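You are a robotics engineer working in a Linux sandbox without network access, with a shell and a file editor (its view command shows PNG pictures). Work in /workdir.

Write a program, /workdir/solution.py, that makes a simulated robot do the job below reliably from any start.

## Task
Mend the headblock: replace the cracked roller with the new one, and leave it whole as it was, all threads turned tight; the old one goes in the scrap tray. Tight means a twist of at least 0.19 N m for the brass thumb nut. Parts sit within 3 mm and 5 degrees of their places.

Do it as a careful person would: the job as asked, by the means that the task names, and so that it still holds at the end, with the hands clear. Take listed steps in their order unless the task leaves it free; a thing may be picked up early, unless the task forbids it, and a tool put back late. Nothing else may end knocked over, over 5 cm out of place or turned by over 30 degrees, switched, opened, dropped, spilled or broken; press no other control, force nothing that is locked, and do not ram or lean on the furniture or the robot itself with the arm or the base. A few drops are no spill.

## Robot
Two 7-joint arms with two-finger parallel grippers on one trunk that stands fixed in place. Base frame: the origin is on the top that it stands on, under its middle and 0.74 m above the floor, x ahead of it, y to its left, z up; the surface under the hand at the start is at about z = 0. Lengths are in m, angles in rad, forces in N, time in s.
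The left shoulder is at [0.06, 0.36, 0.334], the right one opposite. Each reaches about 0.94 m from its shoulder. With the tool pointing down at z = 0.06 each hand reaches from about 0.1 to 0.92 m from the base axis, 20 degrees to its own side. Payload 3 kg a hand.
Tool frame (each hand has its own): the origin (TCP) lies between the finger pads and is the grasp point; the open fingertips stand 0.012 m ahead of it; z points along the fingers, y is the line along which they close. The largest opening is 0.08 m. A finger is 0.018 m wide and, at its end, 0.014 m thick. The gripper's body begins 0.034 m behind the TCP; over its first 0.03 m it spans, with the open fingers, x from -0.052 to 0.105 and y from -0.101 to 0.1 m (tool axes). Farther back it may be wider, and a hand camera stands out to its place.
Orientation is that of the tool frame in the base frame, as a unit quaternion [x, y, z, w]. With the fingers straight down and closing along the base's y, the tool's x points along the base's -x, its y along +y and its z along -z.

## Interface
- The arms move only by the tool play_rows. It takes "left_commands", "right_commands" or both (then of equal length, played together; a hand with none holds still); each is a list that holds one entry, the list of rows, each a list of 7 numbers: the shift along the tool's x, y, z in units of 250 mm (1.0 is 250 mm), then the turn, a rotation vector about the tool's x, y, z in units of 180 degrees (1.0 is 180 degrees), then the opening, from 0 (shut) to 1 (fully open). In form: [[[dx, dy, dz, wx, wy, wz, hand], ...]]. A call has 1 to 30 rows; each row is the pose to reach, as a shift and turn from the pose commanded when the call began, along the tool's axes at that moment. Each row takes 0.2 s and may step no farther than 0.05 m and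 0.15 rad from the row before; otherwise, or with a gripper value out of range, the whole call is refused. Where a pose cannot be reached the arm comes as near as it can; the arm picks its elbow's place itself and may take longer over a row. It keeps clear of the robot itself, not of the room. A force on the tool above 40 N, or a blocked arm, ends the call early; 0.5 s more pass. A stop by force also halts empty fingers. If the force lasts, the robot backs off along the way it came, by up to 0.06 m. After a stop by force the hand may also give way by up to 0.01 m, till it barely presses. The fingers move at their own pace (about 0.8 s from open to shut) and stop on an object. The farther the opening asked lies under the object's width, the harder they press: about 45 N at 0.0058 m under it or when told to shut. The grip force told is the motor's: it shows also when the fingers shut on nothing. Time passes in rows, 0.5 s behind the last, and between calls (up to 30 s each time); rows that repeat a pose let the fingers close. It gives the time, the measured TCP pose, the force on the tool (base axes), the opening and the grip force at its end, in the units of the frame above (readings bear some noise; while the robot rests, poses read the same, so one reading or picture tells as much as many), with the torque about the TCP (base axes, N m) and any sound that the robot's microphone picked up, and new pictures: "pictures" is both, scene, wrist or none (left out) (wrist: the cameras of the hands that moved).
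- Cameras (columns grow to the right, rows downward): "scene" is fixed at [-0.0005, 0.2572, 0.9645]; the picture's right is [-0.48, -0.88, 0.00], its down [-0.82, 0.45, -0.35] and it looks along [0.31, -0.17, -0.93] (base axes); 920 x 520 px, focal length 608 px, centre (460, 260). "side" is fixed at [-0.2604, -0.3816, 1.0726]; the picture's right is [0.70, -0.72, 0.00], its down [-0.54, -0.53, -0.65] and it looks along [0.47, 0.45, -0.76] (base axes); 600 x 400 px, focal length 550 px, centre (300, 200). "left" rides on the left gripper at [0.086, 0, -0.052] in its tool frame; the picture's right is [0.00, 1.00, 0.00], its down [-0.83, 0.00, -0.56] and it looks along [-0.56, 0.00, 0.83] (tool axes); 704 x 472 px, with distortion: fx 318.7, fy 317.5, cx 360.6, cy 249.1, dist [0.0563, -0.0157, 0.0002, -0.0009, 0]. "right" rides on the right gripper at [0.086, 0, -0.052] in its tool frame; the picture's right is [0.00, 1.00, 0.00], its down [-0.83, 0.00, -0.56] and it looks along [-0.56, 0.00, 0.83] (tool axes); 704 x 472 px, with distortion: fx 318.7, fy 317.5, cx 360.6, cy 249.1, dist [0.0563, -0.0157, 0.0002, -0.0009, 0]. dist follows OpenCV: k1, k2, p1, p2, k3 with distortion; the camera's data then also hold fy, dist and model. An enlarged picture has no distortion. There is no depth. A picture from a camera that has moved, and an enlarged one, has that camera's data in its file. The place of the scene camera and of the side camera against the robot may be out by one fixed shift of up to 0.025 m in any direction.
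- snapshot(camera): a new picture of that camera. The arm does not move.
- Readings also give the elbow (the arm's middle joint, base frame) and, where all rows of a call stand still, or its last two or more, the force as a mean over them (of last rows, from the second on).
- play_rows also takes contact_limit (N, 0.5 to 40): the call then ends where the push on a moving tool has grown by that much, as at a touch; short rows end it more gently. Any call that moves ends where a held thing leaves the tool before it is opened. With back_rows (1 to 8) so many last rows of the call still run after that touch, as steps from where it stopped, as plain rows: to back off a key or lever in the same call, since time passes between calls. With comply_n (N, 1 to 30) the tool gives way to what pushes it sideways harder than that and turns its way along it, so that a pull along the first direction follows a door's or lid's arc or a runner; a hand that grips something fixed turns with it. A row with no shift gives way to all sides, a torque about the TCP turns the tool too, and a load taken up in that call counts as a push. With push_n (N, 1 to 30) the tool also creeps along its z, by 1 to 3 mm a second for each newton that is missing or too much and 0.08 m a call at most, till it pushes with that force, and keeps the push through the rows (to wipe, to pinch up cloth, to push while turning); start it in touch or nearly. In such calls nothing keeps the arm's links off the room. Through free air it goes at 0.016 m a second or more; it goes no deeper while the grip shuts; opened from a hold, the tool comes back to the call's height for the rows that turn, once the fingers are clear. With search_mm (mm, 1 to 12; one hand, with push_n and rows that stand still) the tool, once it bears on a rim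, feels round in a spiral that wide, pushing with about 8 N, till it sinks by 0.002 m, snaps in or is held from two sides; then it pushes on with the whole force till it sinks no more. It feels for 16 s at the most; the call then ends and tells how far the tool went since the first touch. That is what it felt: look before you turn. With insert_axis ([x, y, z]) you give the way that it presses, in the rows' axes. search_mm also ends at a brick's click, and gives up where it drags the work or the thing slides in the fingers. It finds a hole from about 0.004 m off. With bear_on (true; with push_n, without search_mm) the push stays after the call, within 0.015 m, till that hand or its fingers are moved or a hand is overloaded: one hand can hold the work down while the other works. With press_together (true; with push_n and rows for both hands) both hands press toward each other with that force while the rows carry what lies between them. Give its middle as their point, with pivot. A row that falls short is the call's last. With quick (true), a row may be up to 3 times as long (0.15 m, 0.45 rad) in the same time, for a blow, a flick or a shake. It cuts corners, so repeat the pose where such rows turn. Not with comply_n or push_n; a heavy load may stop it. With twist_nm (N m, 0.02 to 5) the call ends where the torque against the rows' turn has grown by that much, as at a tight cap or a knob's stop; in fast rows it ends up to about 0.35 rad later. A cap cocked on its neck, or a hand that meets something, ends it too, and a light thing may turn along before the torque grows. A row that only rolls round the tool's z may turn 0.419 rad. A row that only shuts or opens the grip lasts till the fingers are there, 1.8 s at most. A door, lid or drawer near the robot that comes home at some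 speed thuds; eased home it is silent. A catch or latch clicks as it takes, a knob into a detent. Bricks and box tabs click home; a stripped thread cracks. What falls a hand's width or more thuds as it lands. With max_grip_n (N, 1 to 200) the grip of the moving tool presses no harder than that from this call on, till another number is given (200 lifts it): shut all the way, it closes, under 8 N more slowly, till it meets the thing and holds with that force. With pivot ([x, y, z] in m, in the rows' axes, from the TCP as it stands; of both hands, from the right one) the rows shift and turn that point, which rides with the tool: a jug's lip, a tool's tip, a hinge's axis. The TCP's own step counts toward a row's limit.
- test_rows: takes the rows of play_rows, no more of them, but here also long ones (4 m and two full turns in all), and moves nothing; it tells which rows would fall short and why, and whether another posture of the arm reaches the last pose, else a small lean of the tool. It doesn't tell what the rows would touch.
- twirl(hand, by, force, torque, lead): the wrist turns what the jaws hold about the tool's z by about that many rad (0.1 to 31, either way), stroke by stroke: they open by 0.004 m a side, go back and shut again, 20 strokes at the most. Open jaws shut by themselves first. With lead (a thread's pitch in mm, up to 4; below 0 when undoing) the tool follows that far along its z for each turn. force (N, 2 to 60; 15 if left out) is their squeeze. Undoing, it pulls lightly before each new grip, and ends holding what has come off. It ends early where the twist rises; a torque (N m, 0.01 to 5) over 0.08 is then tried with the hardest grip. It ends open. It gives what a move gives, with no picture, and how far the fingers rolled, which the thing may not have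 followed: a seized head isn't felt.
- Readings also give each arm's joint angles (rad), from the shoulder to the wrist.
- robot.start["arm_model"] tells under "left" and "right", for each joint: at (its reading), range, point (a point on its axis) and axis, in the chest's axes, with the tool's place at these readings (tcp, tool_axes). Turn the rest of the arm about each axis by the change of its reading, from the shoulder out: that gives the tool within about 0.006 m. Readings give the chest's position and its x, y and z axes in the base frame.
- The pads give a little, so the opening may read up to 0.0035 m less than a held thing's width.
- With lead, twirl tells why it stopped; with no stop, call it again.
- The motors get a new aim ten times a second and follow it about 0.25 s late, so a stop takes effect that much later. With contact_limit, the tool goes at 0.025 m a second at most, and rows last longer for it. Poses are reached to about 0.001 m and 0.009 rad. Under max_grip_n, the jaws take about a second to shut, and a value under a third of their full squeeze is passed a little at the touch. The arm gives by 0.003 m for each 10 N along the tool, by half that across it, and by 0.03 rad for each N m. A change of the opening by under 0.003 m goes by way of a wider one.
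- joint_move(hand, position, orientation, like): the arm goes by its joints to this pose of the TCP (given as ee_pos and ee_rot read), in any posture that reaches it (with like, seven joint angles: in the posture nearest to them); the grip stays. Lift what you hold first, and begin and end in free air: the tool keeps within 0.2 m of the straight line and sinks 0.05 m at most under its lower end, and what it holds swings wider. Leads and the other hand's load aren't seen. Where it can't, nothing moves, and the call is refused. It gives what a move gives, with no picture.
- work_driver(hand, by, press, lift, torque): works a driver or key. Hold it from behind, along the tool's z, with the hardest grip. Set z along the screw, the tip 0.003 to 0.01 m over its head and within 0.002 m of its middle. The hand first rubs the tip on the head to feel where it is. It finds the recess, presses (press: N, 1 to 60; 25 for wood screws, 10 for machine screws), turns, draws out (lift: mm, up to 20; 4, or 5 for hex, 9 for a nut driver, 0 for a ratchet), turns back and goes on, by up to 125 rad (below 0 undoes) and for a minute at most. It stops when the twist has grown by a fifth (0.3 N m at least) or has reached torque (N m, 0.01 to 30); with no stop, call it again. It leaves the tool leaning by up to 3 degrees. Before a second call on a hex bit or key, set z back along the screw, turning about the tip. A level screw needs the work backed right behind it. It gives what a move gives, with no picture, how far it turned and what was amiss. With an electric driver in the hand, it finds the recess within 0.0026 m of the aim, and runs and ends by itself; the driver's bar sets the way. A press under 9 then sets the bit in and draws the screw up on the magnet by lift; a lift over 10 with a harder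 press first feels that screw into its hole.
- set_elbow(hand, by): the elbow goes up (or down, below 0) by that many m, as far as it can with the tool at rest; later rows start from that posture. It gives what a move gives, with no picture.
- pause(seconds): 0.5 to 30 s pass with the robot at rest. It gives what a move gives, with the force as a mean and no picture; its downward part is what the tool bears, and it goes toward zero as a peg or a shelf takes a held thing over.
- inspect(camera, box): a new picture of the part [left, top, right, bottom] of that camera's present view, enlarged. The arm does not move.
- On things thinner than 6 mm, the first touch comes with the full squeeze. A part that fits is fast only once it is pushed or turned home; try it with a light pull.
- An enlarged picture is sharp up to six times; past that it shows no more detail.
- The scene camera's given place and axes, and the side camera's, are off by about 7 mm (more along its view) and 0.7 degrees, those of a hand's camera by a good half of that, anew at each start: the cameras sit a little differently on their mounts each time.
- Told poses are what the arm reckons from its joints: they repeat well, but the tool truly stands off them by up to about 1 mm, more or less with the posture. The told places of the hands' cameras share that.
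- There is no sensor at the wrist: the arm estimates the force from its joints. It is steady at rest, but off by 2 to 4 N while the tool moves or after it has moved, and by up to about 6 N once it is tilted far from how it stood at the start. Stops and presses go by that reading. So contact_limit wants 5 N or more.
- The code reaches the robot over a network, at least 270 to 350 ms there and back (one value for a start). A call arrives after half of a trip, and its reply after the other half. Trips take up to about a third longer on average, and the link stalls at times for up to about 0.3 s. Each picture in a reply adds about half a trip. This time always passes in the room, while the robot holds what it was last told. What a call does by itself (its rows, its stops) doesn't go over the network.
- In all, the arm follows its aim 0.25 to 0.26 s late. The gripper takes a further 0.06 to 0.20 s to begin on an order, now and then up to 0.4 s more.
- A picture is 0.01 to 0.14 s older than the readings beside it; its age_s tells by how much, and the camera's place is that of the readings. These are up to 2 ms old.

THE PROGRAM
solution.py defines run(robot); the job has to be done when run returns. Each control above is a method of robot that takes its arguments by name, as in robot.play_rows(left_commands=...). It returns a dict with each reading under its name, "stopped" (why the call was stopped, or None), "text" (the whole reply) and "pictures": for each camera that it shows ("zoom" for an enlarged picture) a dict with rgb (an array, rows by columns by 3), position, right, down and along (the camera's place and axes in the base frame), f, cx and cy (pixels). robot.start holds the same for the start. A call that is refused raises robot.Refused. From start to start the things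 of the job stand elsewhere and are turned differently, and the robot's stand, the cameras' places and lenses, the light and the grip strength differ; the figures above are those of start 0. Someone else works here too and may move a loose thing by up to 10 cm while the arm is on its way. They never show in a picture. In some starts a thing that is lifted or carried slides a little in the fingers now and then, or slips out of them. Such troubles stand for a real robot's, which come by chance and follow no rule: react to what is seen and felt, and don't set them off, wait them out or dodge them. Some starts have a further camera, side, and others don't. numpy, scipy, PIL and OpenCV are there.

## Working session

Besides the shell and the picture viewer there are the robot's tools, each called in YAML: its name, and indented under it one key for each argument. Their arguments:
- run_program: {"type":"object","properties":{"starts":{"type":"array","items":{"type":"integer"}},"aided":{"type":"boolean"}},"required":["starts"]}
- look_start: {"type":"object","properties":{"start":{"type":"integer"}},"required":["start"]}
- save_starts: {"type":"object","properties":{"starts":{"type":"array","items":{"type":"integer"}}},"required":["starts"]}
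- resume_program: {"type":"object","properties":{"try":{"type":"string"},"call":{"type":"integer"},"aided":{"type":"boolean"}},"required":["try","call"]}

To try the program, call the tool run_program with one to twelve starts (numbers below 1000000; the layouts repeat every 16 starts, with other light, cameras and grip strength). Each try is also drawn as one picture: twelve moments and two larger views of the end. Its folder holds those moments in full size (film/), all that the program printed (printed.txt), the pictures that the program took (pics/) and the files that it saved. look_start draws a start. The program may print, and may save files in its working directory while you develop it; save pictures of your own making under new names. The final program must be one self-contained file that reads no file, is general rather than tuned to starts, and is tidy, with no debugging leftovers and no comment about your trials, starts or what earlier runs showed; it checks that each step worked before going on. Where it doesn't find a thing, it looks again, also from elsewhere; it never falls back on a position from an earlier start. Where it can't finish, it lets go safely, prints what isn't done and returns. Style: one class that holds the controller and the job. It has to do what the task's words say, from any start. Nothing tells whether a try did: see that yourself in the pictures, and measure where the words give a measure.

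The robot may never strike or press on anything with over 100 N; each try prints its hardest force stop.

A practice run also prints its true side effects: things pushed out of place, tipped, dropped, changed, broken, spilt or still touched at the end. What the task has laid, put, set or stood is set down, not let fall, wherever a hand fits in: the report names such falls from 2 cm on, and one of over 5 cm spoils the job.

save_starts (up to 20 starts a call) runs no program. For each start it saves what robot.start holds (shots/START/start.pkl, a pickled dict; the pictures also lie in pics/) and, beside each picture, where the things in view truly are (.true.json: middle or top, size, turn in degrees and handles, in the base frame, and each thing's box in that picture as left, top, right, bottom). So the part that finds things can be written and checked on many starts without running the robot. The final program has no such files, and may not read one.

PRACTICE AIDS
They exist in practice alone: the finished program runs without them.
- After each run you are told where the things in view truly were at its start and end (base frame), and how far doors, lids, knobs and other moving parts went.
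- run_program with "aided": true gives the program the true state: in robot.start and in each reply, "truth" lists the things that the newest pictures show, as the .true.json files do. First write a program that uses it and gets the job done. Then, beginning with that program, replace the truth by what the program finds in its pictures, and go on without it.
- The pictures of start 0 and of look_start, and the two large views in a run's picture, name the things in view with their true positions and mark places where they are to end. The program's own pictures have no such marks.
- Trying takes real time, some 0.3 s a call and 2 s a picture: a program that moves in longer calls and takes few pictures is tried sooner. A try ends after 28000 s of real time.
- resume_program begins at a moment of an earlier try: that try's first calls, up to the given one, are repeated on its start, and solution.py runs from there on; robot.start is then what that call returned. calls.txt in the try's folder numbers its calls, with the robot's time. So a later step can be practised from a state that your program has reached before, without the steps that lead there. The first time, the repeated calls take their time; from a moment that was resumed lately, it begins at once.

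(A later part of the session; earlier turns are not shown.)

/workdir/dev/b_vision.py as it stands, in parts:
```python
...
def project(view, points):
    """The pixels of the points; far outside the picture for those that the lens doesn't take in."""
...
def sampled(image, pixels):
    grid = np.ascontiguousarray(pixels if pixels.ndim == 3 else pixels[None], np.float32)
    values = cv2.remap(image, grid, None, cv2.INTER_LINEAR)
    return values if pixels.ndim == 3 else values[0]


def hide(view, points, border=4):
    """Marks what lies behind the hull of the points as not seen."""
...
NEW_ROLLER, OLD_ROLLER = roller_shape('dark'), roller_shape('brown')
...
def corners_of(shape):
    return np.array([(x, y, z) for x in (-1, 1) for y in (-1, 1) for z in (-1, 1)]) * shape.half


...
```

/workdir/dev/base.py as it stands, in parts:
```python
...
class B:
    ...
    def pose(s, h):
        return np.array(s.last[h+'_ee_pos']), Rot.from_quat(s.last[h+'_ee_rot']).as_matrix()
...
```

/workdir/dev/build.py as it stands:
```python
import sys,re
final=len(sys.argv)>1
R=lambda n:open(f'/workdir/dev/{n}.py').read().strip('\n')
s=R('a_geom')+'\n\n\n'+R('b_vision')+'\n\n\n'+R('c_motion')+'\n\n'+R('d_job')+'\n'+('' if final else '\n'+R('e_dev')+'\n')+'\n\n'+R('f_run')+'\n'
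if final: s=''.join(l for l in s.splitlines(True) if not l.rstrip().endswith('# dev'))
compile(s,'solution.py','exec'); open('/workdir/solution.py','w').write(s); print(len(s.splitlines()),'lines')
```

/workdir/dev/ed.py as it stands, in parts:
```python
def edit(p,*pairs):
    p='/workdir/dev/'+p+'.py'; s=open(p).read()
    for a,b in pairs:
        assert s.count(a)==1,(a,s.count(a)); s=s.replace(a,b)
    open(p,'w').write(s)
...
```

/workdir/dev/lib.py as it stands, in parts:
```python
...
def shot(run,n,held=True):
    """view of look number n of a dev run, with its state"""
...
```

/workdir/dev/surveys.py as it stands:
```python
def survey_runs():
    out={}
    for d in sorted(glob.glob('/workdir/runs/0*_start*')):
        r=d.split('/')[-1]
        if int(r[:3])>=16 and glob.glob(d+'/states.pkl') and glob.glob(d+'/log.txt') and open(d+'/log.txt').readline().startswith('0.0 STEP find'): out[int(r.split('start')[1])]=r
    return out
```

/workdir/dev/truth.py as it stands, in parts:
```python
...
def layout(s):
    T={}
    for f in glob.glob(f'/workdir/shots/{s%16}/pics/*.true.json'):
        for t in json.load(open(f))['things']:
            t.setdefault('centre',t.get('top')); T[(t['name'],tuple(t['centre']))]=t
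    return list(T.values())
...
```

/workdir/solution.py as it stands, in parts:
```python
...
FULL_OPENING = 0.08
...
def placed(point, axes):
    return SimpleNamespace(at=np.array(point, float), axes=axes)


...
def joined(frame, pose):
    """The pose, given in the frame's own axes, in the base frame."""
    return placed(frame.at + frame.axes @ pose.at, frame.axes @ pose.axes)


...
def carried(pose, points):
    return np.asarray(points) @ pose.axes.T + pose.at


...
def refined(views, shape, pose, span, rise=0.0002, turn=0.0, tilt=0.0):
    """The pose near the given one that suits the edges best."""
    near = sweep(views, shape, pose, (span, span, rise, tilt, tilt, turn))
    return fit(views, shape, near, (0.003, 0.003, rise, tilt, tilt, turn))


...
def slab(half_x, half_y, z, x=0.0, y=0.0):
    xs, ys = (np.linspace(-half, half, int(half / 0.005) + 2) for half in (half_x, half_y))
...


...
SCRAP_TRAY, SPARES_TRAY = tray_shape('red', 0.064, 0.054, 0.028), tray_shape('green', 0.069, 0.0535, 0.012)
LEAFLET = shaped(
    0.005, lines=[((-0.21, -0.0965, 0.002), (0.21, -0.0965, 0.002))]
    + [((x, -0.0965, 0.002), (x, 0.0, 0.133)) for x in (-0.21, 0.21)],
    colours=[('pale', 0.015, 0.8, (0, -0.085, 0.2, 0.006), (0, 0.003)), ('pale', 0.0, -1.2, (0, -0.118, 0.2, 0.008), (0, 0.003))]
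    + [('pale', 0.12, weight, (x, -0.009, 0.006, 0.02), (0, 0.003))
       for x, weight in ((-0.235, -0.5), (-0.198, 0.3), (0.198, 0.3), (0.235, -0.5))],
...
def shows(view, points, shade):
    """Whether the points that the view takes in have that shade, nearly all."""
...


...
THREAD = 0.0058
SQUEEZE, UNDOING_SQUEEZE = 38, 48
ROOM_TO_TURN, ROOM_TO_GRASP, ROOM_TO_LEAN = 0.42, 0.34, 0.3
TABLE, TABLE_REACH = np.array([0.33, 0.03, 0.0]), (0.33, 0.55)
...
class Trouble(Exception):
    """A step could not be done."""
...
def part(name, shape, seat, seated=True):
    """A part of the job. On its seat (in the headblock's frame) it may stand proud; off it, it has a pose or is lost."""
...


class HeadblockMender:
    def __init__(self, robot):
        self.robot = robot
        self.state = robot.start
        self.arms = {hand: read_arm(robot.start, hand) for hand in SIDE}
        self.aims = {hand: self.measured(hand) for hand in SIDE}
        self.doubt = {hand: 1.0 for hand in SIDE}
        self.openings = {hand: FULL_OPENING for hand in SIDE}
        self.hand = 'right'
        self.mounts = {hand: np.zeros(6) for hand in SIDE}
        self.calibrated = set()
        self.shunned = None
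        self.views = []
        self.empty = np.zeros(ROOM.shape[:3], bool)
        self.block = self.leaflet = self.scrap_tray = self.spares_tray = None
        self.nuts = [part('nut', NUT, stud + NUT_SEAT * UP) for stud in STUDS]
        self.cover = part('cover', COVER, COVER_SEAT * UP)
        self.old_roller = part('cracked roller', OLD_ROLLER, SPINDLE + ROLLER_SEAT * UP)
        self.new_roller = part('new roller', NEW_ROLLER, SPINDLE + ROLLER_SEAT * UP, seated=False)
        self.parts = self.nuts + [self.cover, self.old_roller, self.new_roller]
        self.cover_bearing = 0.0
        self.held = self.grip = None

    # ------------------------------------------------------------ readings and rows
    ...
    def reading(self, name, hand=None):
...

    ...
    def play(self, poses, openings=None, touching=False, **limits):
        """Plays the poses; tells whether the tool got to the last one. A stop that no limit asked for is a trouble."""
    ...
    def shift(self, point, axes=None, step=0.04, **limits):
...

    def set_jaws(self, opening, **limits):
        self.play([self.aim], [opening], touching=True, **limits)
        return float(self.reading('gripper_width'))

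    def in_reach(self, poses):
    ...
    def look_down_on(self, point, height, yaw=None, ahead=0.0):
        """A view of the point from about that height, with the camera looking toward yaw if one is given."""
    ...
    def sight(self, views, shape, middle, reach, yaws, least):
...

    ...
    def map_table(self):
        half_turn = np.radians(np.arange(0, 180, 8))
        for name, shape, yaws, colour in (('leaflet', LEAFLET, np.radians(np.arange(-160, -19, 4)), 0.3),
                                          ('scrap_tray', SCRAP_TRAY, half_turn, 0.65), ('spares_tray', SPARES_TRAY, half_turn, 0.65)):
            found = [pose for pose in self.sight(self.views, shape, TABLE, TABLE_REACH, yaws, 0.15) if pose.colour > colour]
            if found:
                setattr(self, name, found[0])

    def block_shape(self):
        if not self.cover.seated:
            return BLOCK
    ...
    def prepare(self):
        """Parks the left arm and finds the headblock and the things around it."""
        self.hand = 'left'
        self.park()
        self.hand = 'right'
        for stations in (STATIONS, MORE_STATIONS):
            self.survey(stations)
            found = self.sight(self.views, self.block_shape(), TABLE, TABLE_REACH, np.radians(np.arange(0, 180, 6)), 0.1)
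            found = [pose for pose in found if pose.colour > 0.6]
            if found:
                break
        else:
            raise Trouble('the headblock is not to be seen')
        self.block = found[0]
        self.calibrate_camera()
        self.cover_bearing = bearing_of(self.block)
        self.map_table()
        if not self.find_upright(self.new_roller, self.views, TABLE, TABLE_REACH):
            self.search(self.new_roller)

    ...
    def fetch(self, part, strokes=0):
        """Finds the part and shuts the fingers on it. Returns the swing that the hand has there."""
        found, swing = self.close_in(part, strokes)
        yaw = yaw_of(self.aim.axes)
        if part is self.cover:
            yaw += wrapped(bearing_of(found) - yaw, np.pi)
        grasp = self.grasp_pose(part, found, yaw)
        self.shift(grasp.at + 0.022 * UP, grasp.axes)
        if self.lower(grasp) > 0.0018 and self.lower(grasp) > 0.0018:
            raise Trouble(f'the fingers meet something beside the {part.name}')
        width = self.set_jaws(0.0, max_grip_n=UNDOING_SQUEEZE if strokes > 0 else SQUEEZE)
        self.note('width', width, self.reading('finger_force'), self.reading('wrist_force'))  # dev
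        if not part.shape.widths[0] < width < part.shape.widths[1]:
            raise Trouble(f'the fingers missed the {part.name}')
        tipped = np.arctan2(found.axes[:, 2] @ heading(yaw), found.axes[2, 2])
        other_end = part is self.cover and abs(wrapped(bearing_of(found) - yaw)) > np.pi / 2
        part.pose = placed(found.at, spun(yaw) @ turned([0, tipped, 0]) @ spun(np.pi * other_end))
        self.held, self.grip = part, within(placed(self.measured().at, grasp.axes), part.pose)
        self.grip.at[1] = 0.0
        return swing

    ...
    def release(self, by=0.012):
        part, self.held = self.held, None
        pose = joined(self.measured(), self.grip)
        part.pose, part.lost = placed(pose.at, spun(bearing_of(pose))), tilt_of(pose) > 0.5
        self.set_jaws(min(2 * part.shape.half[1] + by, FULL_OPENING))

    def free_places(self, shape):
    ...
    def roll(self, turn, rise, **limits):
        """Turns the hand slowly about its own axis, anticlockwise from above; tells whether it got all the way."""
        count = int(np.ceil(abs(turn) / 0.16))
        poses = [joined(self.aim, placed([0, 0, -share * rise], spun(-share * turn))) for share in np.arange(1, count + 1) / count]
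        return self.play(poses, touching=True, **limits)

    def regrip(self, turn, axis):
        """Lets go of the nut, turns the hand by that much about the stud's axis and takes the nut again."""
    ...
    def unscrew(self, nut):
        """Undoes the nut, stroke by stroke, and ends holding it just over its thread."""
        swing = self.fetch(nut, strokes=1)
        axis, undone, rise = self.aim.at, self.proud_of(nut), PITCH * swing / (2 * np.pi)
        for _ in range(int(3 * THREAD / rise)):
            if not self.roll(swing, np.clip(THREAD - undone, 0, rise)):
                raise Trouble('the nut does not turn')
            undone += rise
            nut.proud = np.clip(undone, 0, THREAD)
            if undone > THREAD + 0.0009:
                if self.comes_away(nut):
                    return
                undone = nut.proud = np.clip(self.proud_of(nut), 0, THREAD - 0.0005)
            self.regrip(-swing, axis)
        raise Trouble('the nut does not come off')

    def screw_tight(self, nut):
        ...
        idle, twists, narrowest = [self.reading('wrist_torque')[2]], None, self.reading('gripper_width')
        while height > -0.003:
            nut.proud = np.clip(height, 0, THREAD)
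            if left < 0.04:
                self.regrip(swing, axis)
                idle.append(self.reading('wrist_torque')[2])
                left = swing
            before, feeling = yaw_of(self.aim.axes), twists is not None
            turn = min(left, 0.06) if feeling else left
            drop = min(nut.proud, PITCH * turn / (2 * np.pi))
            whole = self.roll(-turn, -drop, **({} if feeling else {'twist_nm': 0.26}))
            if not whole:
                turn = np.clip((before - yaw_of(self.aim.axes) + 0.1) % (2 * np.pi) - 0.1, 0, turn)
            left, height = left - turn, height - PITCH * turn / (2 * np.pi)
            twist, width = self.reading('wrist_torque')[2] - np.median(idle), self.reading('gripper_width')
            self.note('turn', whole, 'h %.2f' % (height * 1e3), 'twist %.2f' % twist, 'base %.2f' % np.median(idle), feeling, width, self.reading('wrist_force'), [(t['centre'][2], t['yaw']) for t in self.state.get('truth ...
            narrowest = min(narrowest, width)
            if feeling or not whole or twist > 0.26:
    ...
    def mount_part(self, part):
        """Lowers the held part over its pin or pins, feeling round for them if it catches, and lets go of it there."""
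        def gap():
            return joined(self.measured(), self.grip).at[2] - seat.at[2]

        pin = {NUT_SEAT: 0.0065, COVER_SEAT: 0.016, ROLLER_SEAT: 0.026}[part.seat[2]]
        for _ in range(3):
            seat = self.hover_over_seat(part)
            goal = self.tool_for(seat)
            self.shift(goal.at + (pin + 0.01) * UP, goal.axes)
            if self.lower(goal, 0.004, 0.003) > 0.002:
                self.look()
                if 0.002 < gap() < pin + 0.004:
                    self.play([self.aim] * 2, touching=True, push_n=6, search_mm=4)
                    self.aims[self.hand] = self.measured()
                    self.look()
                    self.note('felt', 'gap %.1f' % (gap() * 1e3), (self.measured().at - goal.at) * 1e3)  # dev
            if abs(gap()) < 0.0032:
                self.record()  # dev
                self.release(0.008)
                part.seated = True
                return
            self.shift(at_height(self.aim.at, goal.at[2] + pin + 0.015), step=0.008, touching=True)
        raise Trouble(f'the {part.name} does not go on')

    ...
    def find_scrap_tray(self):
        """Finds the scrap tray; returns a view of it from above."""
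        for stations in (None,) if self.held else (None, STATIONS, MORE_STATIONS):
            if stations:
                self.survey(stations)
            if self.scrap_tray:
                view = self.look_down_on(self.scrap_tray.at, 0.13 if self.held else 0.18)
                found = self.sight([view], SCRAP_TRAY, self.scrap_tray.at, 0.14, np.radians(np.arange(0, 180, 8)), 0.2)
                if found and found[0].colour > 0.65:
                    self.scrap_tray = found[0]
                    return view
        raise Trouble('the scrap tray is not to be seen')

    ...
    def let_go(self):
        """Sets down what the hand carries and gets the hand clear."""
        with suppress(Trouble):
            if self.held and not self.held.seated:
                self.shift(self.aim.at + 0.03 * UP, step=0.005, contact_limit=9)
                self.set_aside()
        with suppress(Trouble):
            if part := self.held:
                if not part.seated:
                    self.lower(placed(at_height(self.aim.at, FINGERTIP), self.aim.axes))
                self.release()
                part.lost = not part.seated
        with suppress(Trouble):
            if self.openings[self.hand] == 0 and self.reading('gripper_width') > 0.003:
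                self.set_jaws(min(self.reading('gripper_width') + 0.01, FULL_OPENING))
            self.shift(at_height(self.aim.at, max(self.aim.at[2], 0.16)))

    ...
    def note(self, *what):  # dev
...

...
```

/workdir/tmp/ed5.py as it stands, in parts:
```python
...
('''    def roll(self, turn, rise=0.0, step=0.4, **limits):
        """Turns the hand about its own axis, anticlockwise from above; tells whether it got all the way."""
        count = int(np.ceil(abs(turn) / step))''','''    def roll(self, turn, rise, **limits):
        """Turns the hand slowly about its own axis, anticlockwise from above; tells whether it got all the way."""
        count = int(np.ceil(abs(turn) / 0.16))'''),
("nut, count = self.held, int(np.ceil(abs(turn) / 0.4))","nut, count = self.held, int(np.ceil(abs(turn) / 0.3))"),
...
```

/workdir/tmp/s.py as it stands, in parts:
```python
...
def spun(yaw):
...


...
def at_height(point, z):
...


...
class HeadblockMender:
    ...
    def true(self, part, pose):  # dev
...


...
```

```bash
cd /workdir && cat dev/ed.py && cat > tmp/e.py <<'EOF'
import sys; sys.path.insert(0,'dev')
from ed import *
edit('c_motion',
("SQUEEZE, UNDOING_SQUEEZE = 38, 48\n","LIGHT_GRIP, FIRM_GRIP, HARD_GRIP = 22, 38, 48\n"),
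("        self.held = self.grip = None\n","        self.held = self.grip = self.squeeze = None\n"),
("""    def set_jaws(self, opening, **limits):
        self.play([self.aim], [opening], touching=True, **limits)
        return float(self.reading('gripper_width'))
""","""    def open_jaws(self, opening):
        self.play([self.aim], [min(opening, FULL_OPENING)], touching=True)

    def shut_jaws(self, squeeze):
        if self.openings[self.hand] or squeeze != self.squeeze:
            self.squeeze = squeeze
            self.play([self.aim], [0.0], touching=True, max_grip_n=squeeze)
            self.note('shut', squeeze, self.reading('gripper_width'), self.reading('finger_force'), self.reading('wrist_force'))  # dev
"""))
edit('d_job',
("""            if found:
                setattr(self, name, found[0])
""","""            if found:
                slid = [joined(found[0], placed((along, 0, 0), np.eye(3))) for along in np.linspace(-0.03, 0.03, 7)]
                poses = [refined(self.views, shape, pose, 0.008, turn=0.03) for pose in slid if shape is LEAFLET]
                setattr(self, name, max(found[:1] + poses, key=lambda pose: pose.quality))
"""),
("np.radians(np.arange(-160, -19, 4)), 0.3)","np.radians(np.arange(-160, -19, 4)), 0.7)"),
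("""            found = [pose for pose in found if pose.colour > 0.6]
            if found:
                break
        else:
            raise Trouble('the headblock is not to be seen')
        self.block = found[0]
""","""            self.block = next((pose for pose in found if pose.colour > 0.6), self.block)
            if self.block and self.leaflet:
                break
        if not self.block:
            raise Trouble('the headblock is not to be seen')
"""),
("""        width = self.set_jaws(0.0, max_grip_n=UNDOING_SQUEEZE if strokes > 0 else SQUEEZE)
        self.note('width', width, self.reading('finger_force'), self.reading('wrist_force'))  # dev
        if not part.shape.widths[0] < width < part.shape.widths[1]:
""","""        self.shut_jaws(FIRM_GRIP if part is self.cover else LIGHT_GRIP)
        if not part.shape.widths[0] < self.reading('gripper_width') < part.shape.widths[1]:
"""),
("        self.set_jaws(min(2 * part.shape.half[1] + by, FULL_OPENING))\n","        self.open_jaws(2 * part.shape.half[1] + by)\n"),
('''        """Turns the hand slowly about its own axis, anticlockwise from above; tells whether it got all the way."""
        count = int(np.ceil(abs(turn) / 0.16))
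''','''        """Turns the hand about its own axis, anticlockwise from above; tells whether it got all the way.
        A firm grip ties the arm stiffly to the work, so the hand then turns more slowly."""
        count = int(np.ceil(abs(turn) / (0.24 if self.squeeze == LIGHT_GRIP else 0.16)))
'''),
("""        return self.play(poses, touching=True, **limits)

    def regrip""","""        whole = self.play(poses, touching=True, **limits)
        if 'force' in (self.state['stopped'] or ''):
            raise Trouble('the arm met something')
        return whole

    def regrip"""),
("""            if not self.roll(swing, np.clip(THREAD - undone, 0, rise)):
""","""            self.shut_jaws(HARD_GRIP if undone < 0.0005 else LIGHT_GRIP)
            if not self.roll(swing, np.clip(THREAD - undone, 0, rise)):
"""),
("""            turn = min(left, 0.06) if feeling else left
""","""            self.shut_jaws(FIRM_GRIP if feeling or height < 0.001 else LIGHT_GRIP)
            turn = min(left, 0.06) if feeling else left
"""),
("""                view = self.look_down_on(self.scrap_tray.at, 0.13 if self.held else 0.18)
                found = self.sight([view], SCRAP_TRAY, self.scrap_tray.at, 0.14, np.radians(np.arange(0, 180, 8)), 0.2)
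                if found and found[0].colour > 0.65:
                    self.scrap_tray = found[0]
                    return view
""","""                view = self.look_down_on(self.scrap_tray.at, 0.18)
                found = self.sight([view], SCRAP_TRAY, self.scrap_tray.at, 0.14, np.radians(np.arange(0, 180, 8)), 0.2)
                found = [refined([view], SCRAP_TRAY, self.scrap_tray, 0.003, turn=0.02)] + found
                found = [pose for pose in found if pose.quality > 0.5 and shows(view, carried(pose, slab(0.05, 0.04, 0.01)), 'red')]
                if found:
                    self.scrap_tray = max(found, key=lambda pose: pose.support)
                    return view
"""),
("""        with suppress(Trouble):
            if self.openings[self.hand] == 0 and self.reading('gripper_width') > 0.003:
                self.set_jaws(min(self.reading('gripper_width') + 0.01, FULL_OPENING))
            self.shift(""","""        for _ in range(3):
            if self.reading('finger_force') > 5 and self.reading('gripper_width') > 0.003:
                with suppress(Trouble):
                    self.open_jaws(self.reading('gripper_width') + 0.01)
        with suppress(Trouble):
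            self.shift("""))
EOF
python3 tmp/e.py && python3 dev/build.py && python3 dev/undef.py; grep -n "set_jaws\|SQUEEZE" solution.py
```

```text
def edit(p,*pairs):
    p='/workdir/dev/'+p+'.py'; s=open(p).read()
    for a,b in pairs:
        assert s.count(a)==1,(a,s.count(a)); s=s.replace(a,b)
    open(p,'w').write(s)
def between(p,a,b,new):
    p='/workdir/dev/'+p+'.py'; s=open(p).read()
    assert s.count(a)==1,(a,s.count(a)); i=s.index(a); j=s.index(b,i+1)
    open(p,'w').write(s[:i]+new+s[j:])
1685 lines
undefined set()
no attr {'__dict__'}
unused methods {'mend', '__init__'}
unused {'run'}
```

```bash
cd /workdir && cat > tmp/t1.py <<'EOF'
exec(open('dev/off.py').read()); exec(open('dev/surveys.py').read())
R=survey_runs()
for s,r in R.items():
    t=[t for t in layout(s) if 'scrap' in t['name']][0]; true=placed(at_height(t['centre'],0),spun(np.radians(t['yaw'])))
    L=open(f'runs/{r}/log.txt').read().split('\n'); out=[]
    for i,l in enumerate(L):
        if "sight ['SCRAP_TRAY']" in l and 'LEAFLET' not in L[i-1]:
            n=int([x for x in L[:i] if ' look ' in x and 'STEP' not in x][-1].split()[2])
            try: v=shot(r,n)
            except IndexError: continue
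            if v.st.held: hide(v,carried(joined(v.tool,v.st.grip),corners_of(OLD_ROLLER)))
            f=refined([v],SCRAP_TRAY,true,0.003,turn=0.02)
            px=project(v,carried(f,SCRAP_TRAY.tops)); c=sampled(v.clear,px)>.99
            bad=[refined([v],SCRAP_TRAY,placed(true.at+d,true.axes),0.003,turn=0.02).quality for d in 0.03*true.axes.T[:2]]
            out.append('%s z%.2f q%.2f(%.2f) nr%.2f seen%.1f'%('H' if v.st.held else '-',v.tool.at[2],f.quality,max(bad),np.mean(sampled(v.shades['red'],px)[c]<.3),c.mean()))
    print(s,' | '.join(out[:5]),flush=True)
EOF
python3 tmp/t1.py
```

```text
10 - z0.18 q0.92(0.35) nr0.09 seen1.0 | H z0.13 q0.70(0.36) nr0.01 seen1.0 | - z0.18 q0.96(0.33) nr0.08 seen1.0 | - z0.18 q0.79(0.36) nr0.12 seen1.0
13 - z0.18 q0.65(0.34) nr0.02 seen1.0 | H z0.13 q0.53(0.32) nr0.08 seen1.0 | - z0.18 q0.48(0.23) nr0.06 seen1.0 | - z0.18 q0.63(0.32) nr0.14 seen1.0
3 - z0.18 q0.73(0.32) nr0.02 seen1.0 | H z0.13 q0.73(0.34) nr0.01 seen1.0 | - z0.18 q0.79(0.33) nr0.06 seen1.0 | - z0.18 q0.54(0.29) nr0.12 seen1.0
4 - z0.18 q0.89(0.43) nr0.14 seen1.0 | H z0.13 q0.99(0.39) nr0.11 seen0.9 | - z0.18 q0.83(0.45) nr0.12 seen1.0 | - z0.18 q0.90(0.48) nr0.18 seen1.0
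6 
9 - z0.18 q0.78(0.34) nr0.07 seen1.0 | H z0.13 q0.62(0.23) nr0.01 seen1.0 | - z0.18 q0.51(0.22) nr0.06 seen1.0 | - z0.18 q0.51(0.29) nr0.06 seen1.0
101 - z0.18 q0.70(0.42) nr0.02 seen1.0 | H z0.13 q0.93(0.42) nr0.08 seen0.9 | - z0.18 q0.94(0.44) nr0.20 seen1.0 | - z0.18 q0.78(0.43) nr0.14 seen1.0
102 - z0.27 q0.85(0.42) nr0.07 seen1.0 | H z0.13 q0.83(0.41) nr0.10 seen0.9 | - z0.27 q0.75(0.43) nr0.11 seen1.0 | - z0.27 q0.88(0.44) nr0.12 seen1.0
103 - z0.18 q0.57(0.25) nr0.02 seen1.0 | H z0.13 q0.71(0.37) nr0.04 seen1.0 | - z0.18 q0.56(0.23) nr0.06 seen1.0 | - z0.18 q0.59(0.27) nr0.11 seen1.0
104 - z0.18 q0.96(0.33) nr0.07 seen1.0 | H z0.13 q0.61(0.32) nr0.14 seen1.0 | - z0.18 q0.60(0.32) nr0.07 seen1.0 | - z0.18 q0.64(0.35) nr0.07 seen1.0
107 - z0.18 q0.99(0.41) nr0.09 seen1.0 | H z0.13 q1.00(0.45) nr0.05 seen0.7 | - z0.27 q0.80(0.40) nr0.02 seen1.0 | H z0.13 q1.00(0.47) nr0.04 seen0.7 | - z0.27 q0.90(0.40) nr0.02 seen1.0
108 - z0.18 q0.73(0.39) nr0.06 seen1.0 | H z0.13 q0.79(0.34) nr0.06 seen1.0 | - z0.18 q0.94(0.41) nr0.12 seen1.0 | - z0.18 q0.93(0.44) nr0.17 seen1.0
110 - z0.18 q0.53(0.26) nr0.04 seen1.0 | H z0.13 q0.84(0.43) nr0.08 seen1.0 | - z0.18 q0.83(0.39) nr0.14 seen1.0 | - z0.18 q0.82(0.41) nr0.14 seen1.0
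111 - z0.27 q0.77(0.40) nr0.03 seen1.0 | - z0.27 q0.95(0.36) nr0.03 seen1.0 | H z0.13 q0.83(0.42) nr0.10 seen0.8 | - z0.18 q0.77(0.49) nr0.14 seen1.0 | - z0.18 q0.98(0.44) nr0.12 seen1.0
```

```bash
cd /workdir && cat > tmp/e.py <<'EOF'
import sys; sys.path.insert(0,'dev')
from ed import *
edit('d_job',
("""                found = [refined([view], SCRAP_TRAY, self.scrap_tray, 0.003, turn=0.02)] + found
                found = [pose for pose in found if pose.quality > 0.5 and shows(view, carried(pose, slab(0.05, 0.04, 0.01)), 'red')]
                if found:
                    self.scrap_tray = max(found, key=lambda pose: pose.support)
""","""                if found and found[0].colour > 0.5:
                    unmoved = refined([view], SCRAP_TRAY, self.scrap_tray, 0.003, turn=0.02)
                    self.scrap_tray = max(found[0], unmoved, key=lambda pose: pose.support)
"""))
EOF
python3 tmp/e.py && python3 dev/build.py && python3 dev/undef.py
```

```text
1684 lines
undefined set()
no attr {'__dict__'}
unused methods {'mend', '__init__'}
unused {'run'}
```

run_program:
  starts: [124,118,128,121,125,114]
  aided: true

```text
start 124: the program ran to its end; ended at 738 s after 306 calls; force stops 0; side effects: none; picture: runs/031_start124/film.png
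truly, at the start (base frame, m): headblock middle [0.25, 0.123, 0.035], turned -80.0 degrees; new roller middle [0.367, 0.246, 0.01], turned -110.0 degrees; head cover middle [0.25, 0.123, 0.053], turned -80.0 degrees; brass thumb nut middle [0.237, 0.2, 0.065], turned -80.0 degrees; brass thumb nut middle [0.263, 0.046, 0.065], turned -80.0 degrees; cracked roller middle [0.244, 0.085, 0.034], turned -80.0 degrees; scrap tray top [0.282, -0.089, 0.004], turned -108.0 degrees; headblock leaflet middle [0.542, 0.154, 0.133], turned -88.0 degrees; green tile block middle [0.56, 0.46, 0.048], turned 89.0 degrees; green tour shirt middle [0.343, 0.591, 0.032], its own corners (two of the hem, then the upper outer ends) [[0.264, 0.587, 0.001], [0.336, 0.595, 0.001], [0.392, 0.493, 0.001], [0.288, 0.668, 0.001]], the middle of its top edge [0.427, 0.569, 0.005], 20% lying open; step four key middle [0.569, 0.789, 0.123], slid to -0.0 (shut 0.0, open 0.003); step five key middle [0.611, 0.789, 0.123], slid to -0.0 (shut 0.0, open 0.003); green spares tray middle [0.272, 0.324, 0.006], turned -90.0 degrees; scrap tray middle [0.282, -0.089, 0.014], turned -108.0 degrees; step six key middle [0.653, 0.789, 0.123], slid to -0.0 (shut 0.0, open 0.003); step seven key middle [0.695, 0.789, 0.123], slid to -0.0 (shut 0.0, open 0.003)
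truly, at the end (base frame, m): headblock middle [0.249, 0.125, 0.035], turned -80.0 degrees; new roller middle [0.243, 0.087, 0.034], turned -134.0 degrees; head cover middle [0.248, 0.125, 0.052], turned -80.0 degrees; brass thumb nut middle [0.235, 0.202, 0.065], turned -145.0 degrees; brass thumb nut middle [0.262, 0.048, 0.065], turned 80.0 degrees; cracked roller middle [0.284, -0.088, 0.014], turned -86.0 degrees; scrap tray top [0.282, -0.089, 0.004], turned -108.0 degrees; scrap tray middle [0.282, -0.089, 0.014], turned -108.0 degrees; red tour shirt middle [0.337, -0.369, 0.032], its own corners (two of the hem, then the upper outer ends) [[0.416, -0.365, 0.001], [0.344, -0.373, 0.001], [0.288, -0.271, 0.001], [0.392, -0.446, 0.001]], the middle of its top edge [0.253, -0.347, 0.005], 20% lying open; headblock leaflet middle [0.542, 0.154, 0.133], turned -88.0 degrees; green tile block middle [0.56, 0.46, 0.048], turned 89.0 degrees; green spares tray middle [0.272, 0.324, 0.006], turned -90.0 degrees; red pedal lead middle [0.305, -0.491, -0.009]; step four key middle [0.569, 0.789, 0.123], slid to -0.0 (shut 0.0, open 0.003)
truly, parts that move: step four key slides from 0 (shut) to 3 (open) mm: -0 at the start, -0 to -0 on the way, -0 at the end; step five key slides from 0 (shut) to 3 (open) mm: -0 at the start, -0 to -0 on the way, -0 at the end; step six key slides from 0 (shut) to 3 (open) mm: -0 at the start, -0 to -0 on the way, -0 at the end; step seven key slides from 0 (shut) to 3 (open) mm: -0 at the start, -0 to -0 on the way, -0 at the end
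The headblock is mended.

start 118: the program ran to its end; ended at 897 s after 390 calls; force stops 2, the hardest at 40 N; side effects: none; picture: runs/031_start118/film.png
truly, at the start (base frame, m): headblock middle [0.165, 0.107, 0.035], turned -70.0 degrees; new roller middle [0.288, 0.086, 0.01], turned 168.0 degrees; head cover middle [0.165, 0.107, 0.053], turned -70.0 degrees; brass thumb nut middle [0.138, 0.18, 0.065], turned -70.0 degrees; brass thumb nut middle [0.191, 0.033, 0.065], turned -70.0 degrees; cracked roller middle [0.166, 0.069, 0.034], turned -70.0 degrees; scrap tray top [0.285, -0.171, 0.004], turned -78.0 degrees; green tile block middle [0.56, 0.41, 0.048], turned 89.0 degrees; headblock leaflet middle [0.533, 0.051, 0.133], turned -110.0 degrees; green tour shirt middle [0.343, 0.541, 0.032], its own corners (two of the hem, then the upper outer ends) [[0.264, 0.537, 0.001], [0.336, 0.545, 0.001], [0.392, 0.443, 0.001], [0.288, 0.618, 0.001]], the middle of its top edge [0.427, 0.519, 0.005], 20% lying open; step two key middle [0.485, 0.739, 0.123], slid to -0.0 (shut 0.0, open 0.003); step three key middle [0.527, 0.739, 0.123], slid to -0.0 (shut 0.0, open 0.003); step four key middle [0.569, 0.739, 0.123], slid to -0.0 (shut 0.0, open 0.003); step five key middle [0.611, 0.739, 0.123], slid to -0.0 (shut 0.0, open 0.003); scrap tray middle [0.285, -0.171, 0.014], turned -78.0 degrees; step six key middle [0.653, 0.739, 0.123], slid to -0.0 (shut 0.0, open 0.003)
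truly, at the end (base frame, m): headblock middle [0.164, 0.106, 0.035], turned -70.0 degrees; new roller middle [0.165, 0.069, 0.034], turned 108.0 degrees; head cover middle [0.164, 0.106, 0.052], turned -70.0 degrees; brass thumb nut middle [0.138, 0.18, 0.065], turned 123.0 degrees; brass thumb nut middle [0.191, 0.033, 0.065], turned 23.0 degrees; cracked roller middle [0.289, -0.171, 0.014], turned -54.0 degrees; scrap tray top [0.285, -0.171, 0.004], turned -78.0 degrees; scrap tray middle [0.285, -0.171, 0.014], turned -78.0 degrees; red tour shirt middle [0.337, -0.419, 0.032], its own corners (two of the hem, then the upper outer ends) [[0.416, -0.415, 0.001], [0.344, -0.423, 0.001], [0.288, -0.321, 0.001], [0.392, -0.496, 0.001]], the middle of its top edge [0.253, -0.397, 0.005], 20% lying open; headblock leaflet middle [0.533, 0.051, 0.133], turned -110.0 degrees; step four key middle [0.569, 0.739, 0.123], slid to -0.0 (shut 0.0, open 0.003); step five key middle [0.611, 0.739, 0.123], slid to -0.0 (shut 0.0, open 0.003); step three key middle [0.527, 0.739, 0.123], slid to -0.0 (shut 0.0, open 0.003); step six key middle [0.653, 0.739, 0.123], slid to -0.0 (shut 0.0, open 0.003); step two key middle [0.485, 0.739, 0.123], slid to -0.0 (shut 0.0, open 0.003); step seven key middle [0.695, 0.739, 0.123], slid to -0.0 (shut 0.0, open 0.003)
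truly, parts that move: step two key slides from 0 (shut) to 3 (open) mm: -0 at the start, -0 to -0 on the way, -0 at the end; step three key slides from 0 (shut) to 3 (open) mm: -0 at the start, -0 to -0 on the way, -0 at the end; step four key slides from 0 (shut) to 3 (open) mm: -0 at the start, -0 to -0 on the way, -0 at the end; step five key slides from 0 (shut) to 3 (open) mm: -0 at the start, -0 to -0 on the way, -0 at the end; step six key slides from 0 (shut) to 3 (open) mm: -0 at the start, -0 to -0 on the way, -0 at the end; step seven key slides from 0 (shut) to 3 (open) mm: -0 at the start, -0 to -0 on the way, -0 at the end
take off the second nut: the arm met something.
The headblock is mended.

start 128: the program ran to its end; ended at 722 s after 299 calls; force stops 0; side effects: none; picture: runs/031_start128/film.png
truly, at the start (base frame, m): headblock middle [0.311, 0.155, 0.035], turned -96.0 degrees; new roller middle [0.209, 0.159, 0.01], turned -91.0 degrees; head cover middle [0.311, 0.155, 0.053], turned -96.0 degrees; brass thumb nut middle [0.319, 0.233, 0.065], turned -96.0 degrees; brass thumb nut middle [0.303, 0.078, 0.065], turned -96.0 degrees; cracked roller middle [0.296, 0.121, 0.034], turned -96.0 degrees; scrap tray top [0.183, -0.045, 0.004], turned -176.0 degrees; headblock leaflet middle [0.501, 0.133, 0.133], turned -88.0 degrees; green tile block middle [0.51, 0.46, 0.048], turned 89.0 degrees; green tour shirt middle [0.293, 0.591, 0.032], its own corners (two of the hem, then the upper outer ends) [[0.214, 0.587, 0.001], [0.286, 0.595, 0.001], [0.342, 0.493, 0.001], [0.238, 0.668, 0.001]], the middle of its top edge [0.377, 0.569, 0.005], 20% lying open; green spares tray middle [0.22, 0.361, 0.006],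 turned -78.0 degrees; step three key middle [0.477, 0.789, 0.123], slid to -0.0 (shut 0.0, open 0.003); step four key middle [0.519, 0.789, 0.123], slid to -0.0 (shut 0.0, open 0.003); step five key middle [0.561, 0.789, 0.123], slid to -0.0 (shut 0.0, open 0.003); step six key middle [0.603, 0.789, 0.123], slid to -0.0 (shut 0.0, open 0.003)
truly, at the end (base frame, m): headblock middle [0.31, 0.153, 0.035], turned -96.0 degrees; new roller middle [0.294, 0.118, 0.034], turned -132.0 degrees; head cover middle [0.31, 0.152, 0.052], turned -96.0 degrees; brass thumb nut middle [0.317, 0.23, 0.065], turned -114.0 degrees; brass thumb nut middle [0.302, 0.075, 0.065], turned -144.0 degrees; cracked roller middle [0.184, -0.047, 0.014], turned -115.0 degrees; scrap tray top [0.183, -0.045, 0.004], turned -176.0 degrees; scrap tray middle [0.183, -0.045, 0.014], turned -176.0 degrees; headblock leaflet middle [0.501, 0.133, 0.133], turned -88.0 degrees; red tour shirt middle [0.287, -0.369, 0.032], its own corners (two of the hem, then the upper outer ends) [[0.366, -0.365, 0.001], [0.294, -0.373, 0.001], [0.238, -0.271, 0.001], [0.342, -0.446, 0.001]], the middle of its top edge [0.203, -0.347, 0.005], 20% lying open; green spares tray middle [0.22, 0.361, 0.006], turned -78.0 degrees; green tile block middle [0.51, 0.46, 0.048], turned 89.0 degrees; step five key middle [0.561, 0.789, 0.123], slid to -0.0 (shut 0.0, open 0.003); step six key middle [0.603, 0.789, 0.123], slid to -0.0 (shut 0.0, open 0.003)
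truly, parts that move: step three key slides from 0 (shut) to 3 (open) mm: -0 at the start, -0 to -0 on the way, -0 at the end; step four key slides from 0 (shut) to 3 (open) mm: -0 at the start, -0 to -0 on the way, -0 at the end; step five key slides from 0 (shut) to 3 (open) mm: -0 at the start, -0 to -0 on the way, -0 at the end; step six key slides from 0 (shut) to 3 (open) mm: -0 at the start, -0 to -0 on the way, -0 at the end
The headblock is mended.

start 121: the program ran to its end; ended at 1043 s after 476 calls; force stops 0; side effects: none; picture: runs/031_start121/film.png
truly, at the start (base frame, m): headblock middle [0.164, 0.01, 0.035], turned -73.0 degrees; new roller middle [0.145, 0.182, 0.01], turned -7.0 degrees; head cover middle [0.164, 0.01, 0.053], turned -73.0 degrees; brass thumb nut middle [0.141, 0.085, 0.065], turned -73.0 degrees; brass thumb nut middle [0.186, -0.064, 0.065], turned -73.0 degrees; cracked roller middle [0.162, -0.028, 0.034], turned -73.0 degrees; scrap tray top [0.325, -0.205, 0.004], turned -84.0 degrees; headblock leaflet middle [0.547, -0.083, 0.133], turned -78.0 degrees; green tile block middle [0.56, 0.36, 0.048], turned 89.0 degrees; scrap tray middle [0.325, -0.205, 0.014], turned -84.0 degrees; red tour shirt middle [0.337, -0.469, 0.032], its own corners (two of the hem, then the upper outer ends) [[0.416, -0.465, 0.001], [0.344, -0.473, 0.001], [0.288, -0.371, 0.001], [0.392, -0.546, 0.001]], the middle of its top edge [0.253, -0.447, 0.005], 20% lying open; red pedal plug middle [0.593, -0.59, -0.005], turned 92.0 degrees; green spares tray middle [0.295, 0.221, 0.006], turned -93.0 degrees
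truly, at the end (base frame, m): headblock middle [0.163, 0.011, 0.035], turned -73.0 degrees; new roller middle [0.162, -0.027, 0.034], turned -89.0 degrees; head cover middle [0.164, 0.01, 0.052], turned -73.0 degrees; brass thumb nut middle [0.14, 0.085, 0.065], turned 78.0 degrees; brass thumb nut middle [0.187, -0.064, 0.065], turned -57.0 degrees; cracked roller middle [0.327, -0.205, 0.014], turned -88.0 degrees; scrap tray top [0.325, -0.205, 0.004], turned -84.0 degrees; scrap tray middle [0.325, -0.205, 0.014], turned -84.0 degrees; headblock leaflet middle [0.547, -0.083, 0.133], turned -78.0 degrees; red tour shirt middle [0.337, -0.469, 0.032], its own corners (two of the hem, then the upper outer ends) [[0.416, -0.465, 0.001], [0.344, -0.473, 0.001], [0.288, -0.371, 0.001], [0.392, -0.546, 0.001]], the middle of its top edge [0.253, -0.447, 0.005], 20% lying open; red pedal lead middle [0.305, -0.591, -0.009]; yellow pedal lead middle [0.305, -0.607, -0.009]
truly, parts that move: step four key slides from 0 (shut) to 3 (open) mm: -0 at the start, -0 to -0 on the way, -0 at the end; step five key slides from 0 (shut) to 3 (open) mm: -0 at the start, -0 to -0 on the way, -0 at the end; step three key slides from 0 (shut) to 3 (open) mm: -0 at the start, -0 to -0 on the way, -0 at the end; step six key slides from 0 (shut) to 3 (open) mm: -0 at the start, -0 to -0 on the way, -0 at the end; step two key slides from 0 (shut) to 3 (open) mm: -0 at the start, -0 to -0 on the way, -0 at the end; step seven key slides from 0 (shut) to 3 (open) mm: -0 at the start, -0 to -0 on the way, -0 at the end; step one key slides from 0 (shut) to 3 (open) mm: -0 at the start, -0 to -0 on the way, -0 at the end; step eight key slides from 0 (shut) to 3 (open) mm: -0 at the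 start, -0 to -0 on the way, -0 at the end
put the cracked roller in the scrap tray: the cracked roller slipped out of the fingers.
do up the second nut: the nut slipped out of the fingers.
The headblock is mended.

start 125: the program ran to its end; ended at 806 s after 352 calls; force stops 0; side effects: none; picture: runs/031_start125/film.png
truly, at the start (base frame, m): headblock middle [0.303, -0.039, 0.035], turned -137.0 degrees; new roller middle [0.124, 0.157, 0.01], turned 144.0 degrees; head cover middle [0.303, -0.039, 0.053], turned -137.0 degrees; brass thumb nut middle [0.361, 0.014, 0.065], turned -137.0 degrees; brass thumb nut middle [0.246, -0.092, 0.065], turned -137.0 degrees; cracked roller middle [0.268, -0.054, 0.034], turned -137.0 degrees; scrap tray top [0.296, -0.313, 0.004], turned -116.0 degrees; headblock leaflet middle [0.543, -0.022, 0.133], turned -86.0 degrees; green tile block middle [0.56, 0.26, 0.048], turned 89.0 degrees; scrap tray middle [0.296, -0.313, 0.014], turned -116.0 degrees; red tour shirt middle [0.337, -0.569, 0.032], its own corners (two of the hem, then the upper outer ends) [[0.416, -0.565, 0.001], [0.344, -0.573, 0.001], [0.288, -0.471, 0.001], [0.392, -0.646, 0.001]], the middle of its top edge [0.253, -0.547, 0.005], 20% lying open; green spares tray middle [0.32, 0.171, 0.006], turned -77.0 degrees
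truly, at the end (base frame, m): headblock middle [0.303, -0.039, 0.035], turned -138.0 degrees; new roller middle [0.268, -0.054, 0.034], turned 130.0 degrees; head cover middle [0.303, -0.039, 0.052], turned -138.0 degrees; brass thumb nut middle [0.361, 0.013, 0.065], turned 166.0 degrees; brass thumb nut middle [0.245, -0.091, 0.065], turned 124.0 degrees; cracked roller middle [0.296, -0.316, 0.014], turned -115.0 degrees; scrap tray top [0.296, -0.314, 0.004], turned -116.0 degrees; scrap tray middle [0.296, -0.314, 0.014], turned -116.0 degrees; red tour shirt middle [0.337, -0.569, 0.032], its own corners (two of the hem, then the upper outer ends) [[0.416, -0.565, 0.001], [0.344, -0.573, 0.001], [0.288, -0.471, 0.001], [0.392, -0.646, 0.001]], the middle of its top edge [0.253, -0.547, 0.005], 20% lying open; headblock leaflet middle [0.543, -0.022, 0.133], turned -86.0 degrees; red pedal lead middle [0.305, -0.691, -0.009]; yellow pedal lead middle [0.305, -0.707, -0.009]
truly, parts that move: step four key slides from 0 (shut) to 3 (open) mm: -0 at the start, -0 to -0 on the way, -0 at the end; step five key slides from 0 (shut) to 3 (open) mm: -0 at the start, -0 to -0 on the way, -0 at the end; step three key slides from 0 (shut) to 3 (open) mm: -0 at the start, -0 to -0 on the way, -0 at the end; step six key slides from 0 (shut) to 3 (open) mm: -0 at the start, -0 to -0 on the way, -0 at the end; step two key slides from 0 (shut) to 3 (open) mm: -0 at the start, -0 to -0 on the way, -0 at the end; step one key slides from 0 (shut) to 3 (open) mm: -0 at the start, -0 to -0 on the way, -0 at the end; drum machine run key slides from 0 (shut) to 3 (open) mm: -0 at the start, -0 to -0 on the way, -0 at the end; fourth d synthesiser key turns from 0 (shut)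 to 4 (open) degrees: -0 at the start, -0 to -0 on the way, -0 at the end
The headblock is mended.

start 114: the program ran to its end; ended at 702 s after 304 calls; force stops 0; side effects: none; picture: runs/031_start114/film.png
truly, at the start (base frame, m): headblock middle [0.366, 0.168, 0.035], turned -88.0 degrees; new roller middle [0.256, 0.208, 0.01], turned -175.0 degrees; head cover middle [0.366, 0.168, 0.053], turned -88.0 degrees; brass thumb nut middle [0.363, 0.246, 0.065], turned -88.0 degrees; brass thumb nut middle [0.369, 0.09, 0.065], turned -88.0 degrees; cracked roller middle [0.355, 0.131, 0.034], turned -88.0 degrees; scrap tray top [0.288, -0.103, 0.004], turned 72.0 degrees; green tile block middle [0.56, 0.46, 0.048], turned 89.0 degrees; headblock leaflet middle [0.538, 0.107, 0.133], turned -90.0 degrees; green tour shirt middle [0.343, 0.591, 0.032], its own corners (two of the hem, then the upper outer ends) [[0.264, 0.587, 0.001], [0.336, 0.595, 0.001], [0.392, 0.493, 0.001], [0.288, 0.668, 0.001]], the middle of its top edge [0.427, 0.569, 0.005], 20% lying open; green spares tray middle [0.296, 0.38, 0.006], turned -82.0 degrees; step five key middle [0.611, 0.789, 0.123], slid to -0.0 (shut 0.0, open 0.003); step six key middle [0.653, 0.789, 0.123], slid to -0.0 (shut 0.0, open 0.003); step seven key middle [0.695, 0.789, 0.123], slid to -0.0 (shut 0.0, open 0.003); step eight key middle [0.737, 0.789, 0.123], slid to -0.0 (shut 0.0, open 0.003)
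truly, at the end (base frame, m): headblock middle [0.365, 0.164, 0.035], turned -88.0 degrees; new roller middle [0.354, 0.127, 0.034], turned 130.0 degrees; head cover middle [0.364, 0.164, 0.052], turned -88.0 degrees; brass thumb nut middle [0.362, 0.242, 0.065], turned 146.0 degrees; brass thumb nut middle [0.368, 0.086, 0.065], turned 46.0 degrees; cracked roller middle [0.289, -0.101, 0.014], turned -86.0 degrees; scrap tray top [0.288, -0.103, 0.004], turned 72.0 degrees; scrap tray middle [0.288, -0.103, 0.014], turned 72.0 degrees; red tour shirt middle [0.337, -0.369, 0.032], its own corners (two of the hem, then the upper outer ends) [[0.416, -0.365, 0.001], [0.344, -0.373, 0.001], [0.288, -0.271, 0.001], [0.392, -0.446, 0.001]], the middle of its top edge [0.253, -0.347, 0.005], 20% lying open; headblock leaflet middle [0.538, 0.107, 0.133], turned -90.0 degrees; red pedal lead middle [0.305, -0.491, -0.009]; green tile block middle [0.56, 0.46, 0.048], turned 89.0 degrees; yellow pedal lead middle [0.305, -0.507, -0.009]
truly, parts that move: step five key slides from 0 (shut) to 3 (open) mm: -0 at the start, -0 to -0 on the way, -0 at the end; step six key slides from 0 (shut) to 3 (open) mm: -0 at the start, -0 to -0 on the way, -0 at the end; step seven key slides from 0 (shut) to 3 (open) mm: -0 at the start, -0 to -0 on the way, -0 at the end; step eight key slides from 0 (shut) to 3 (open) mm: -0 at the start, -0 to -0 on the way, -0 at the end
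The headblock is mended.
```

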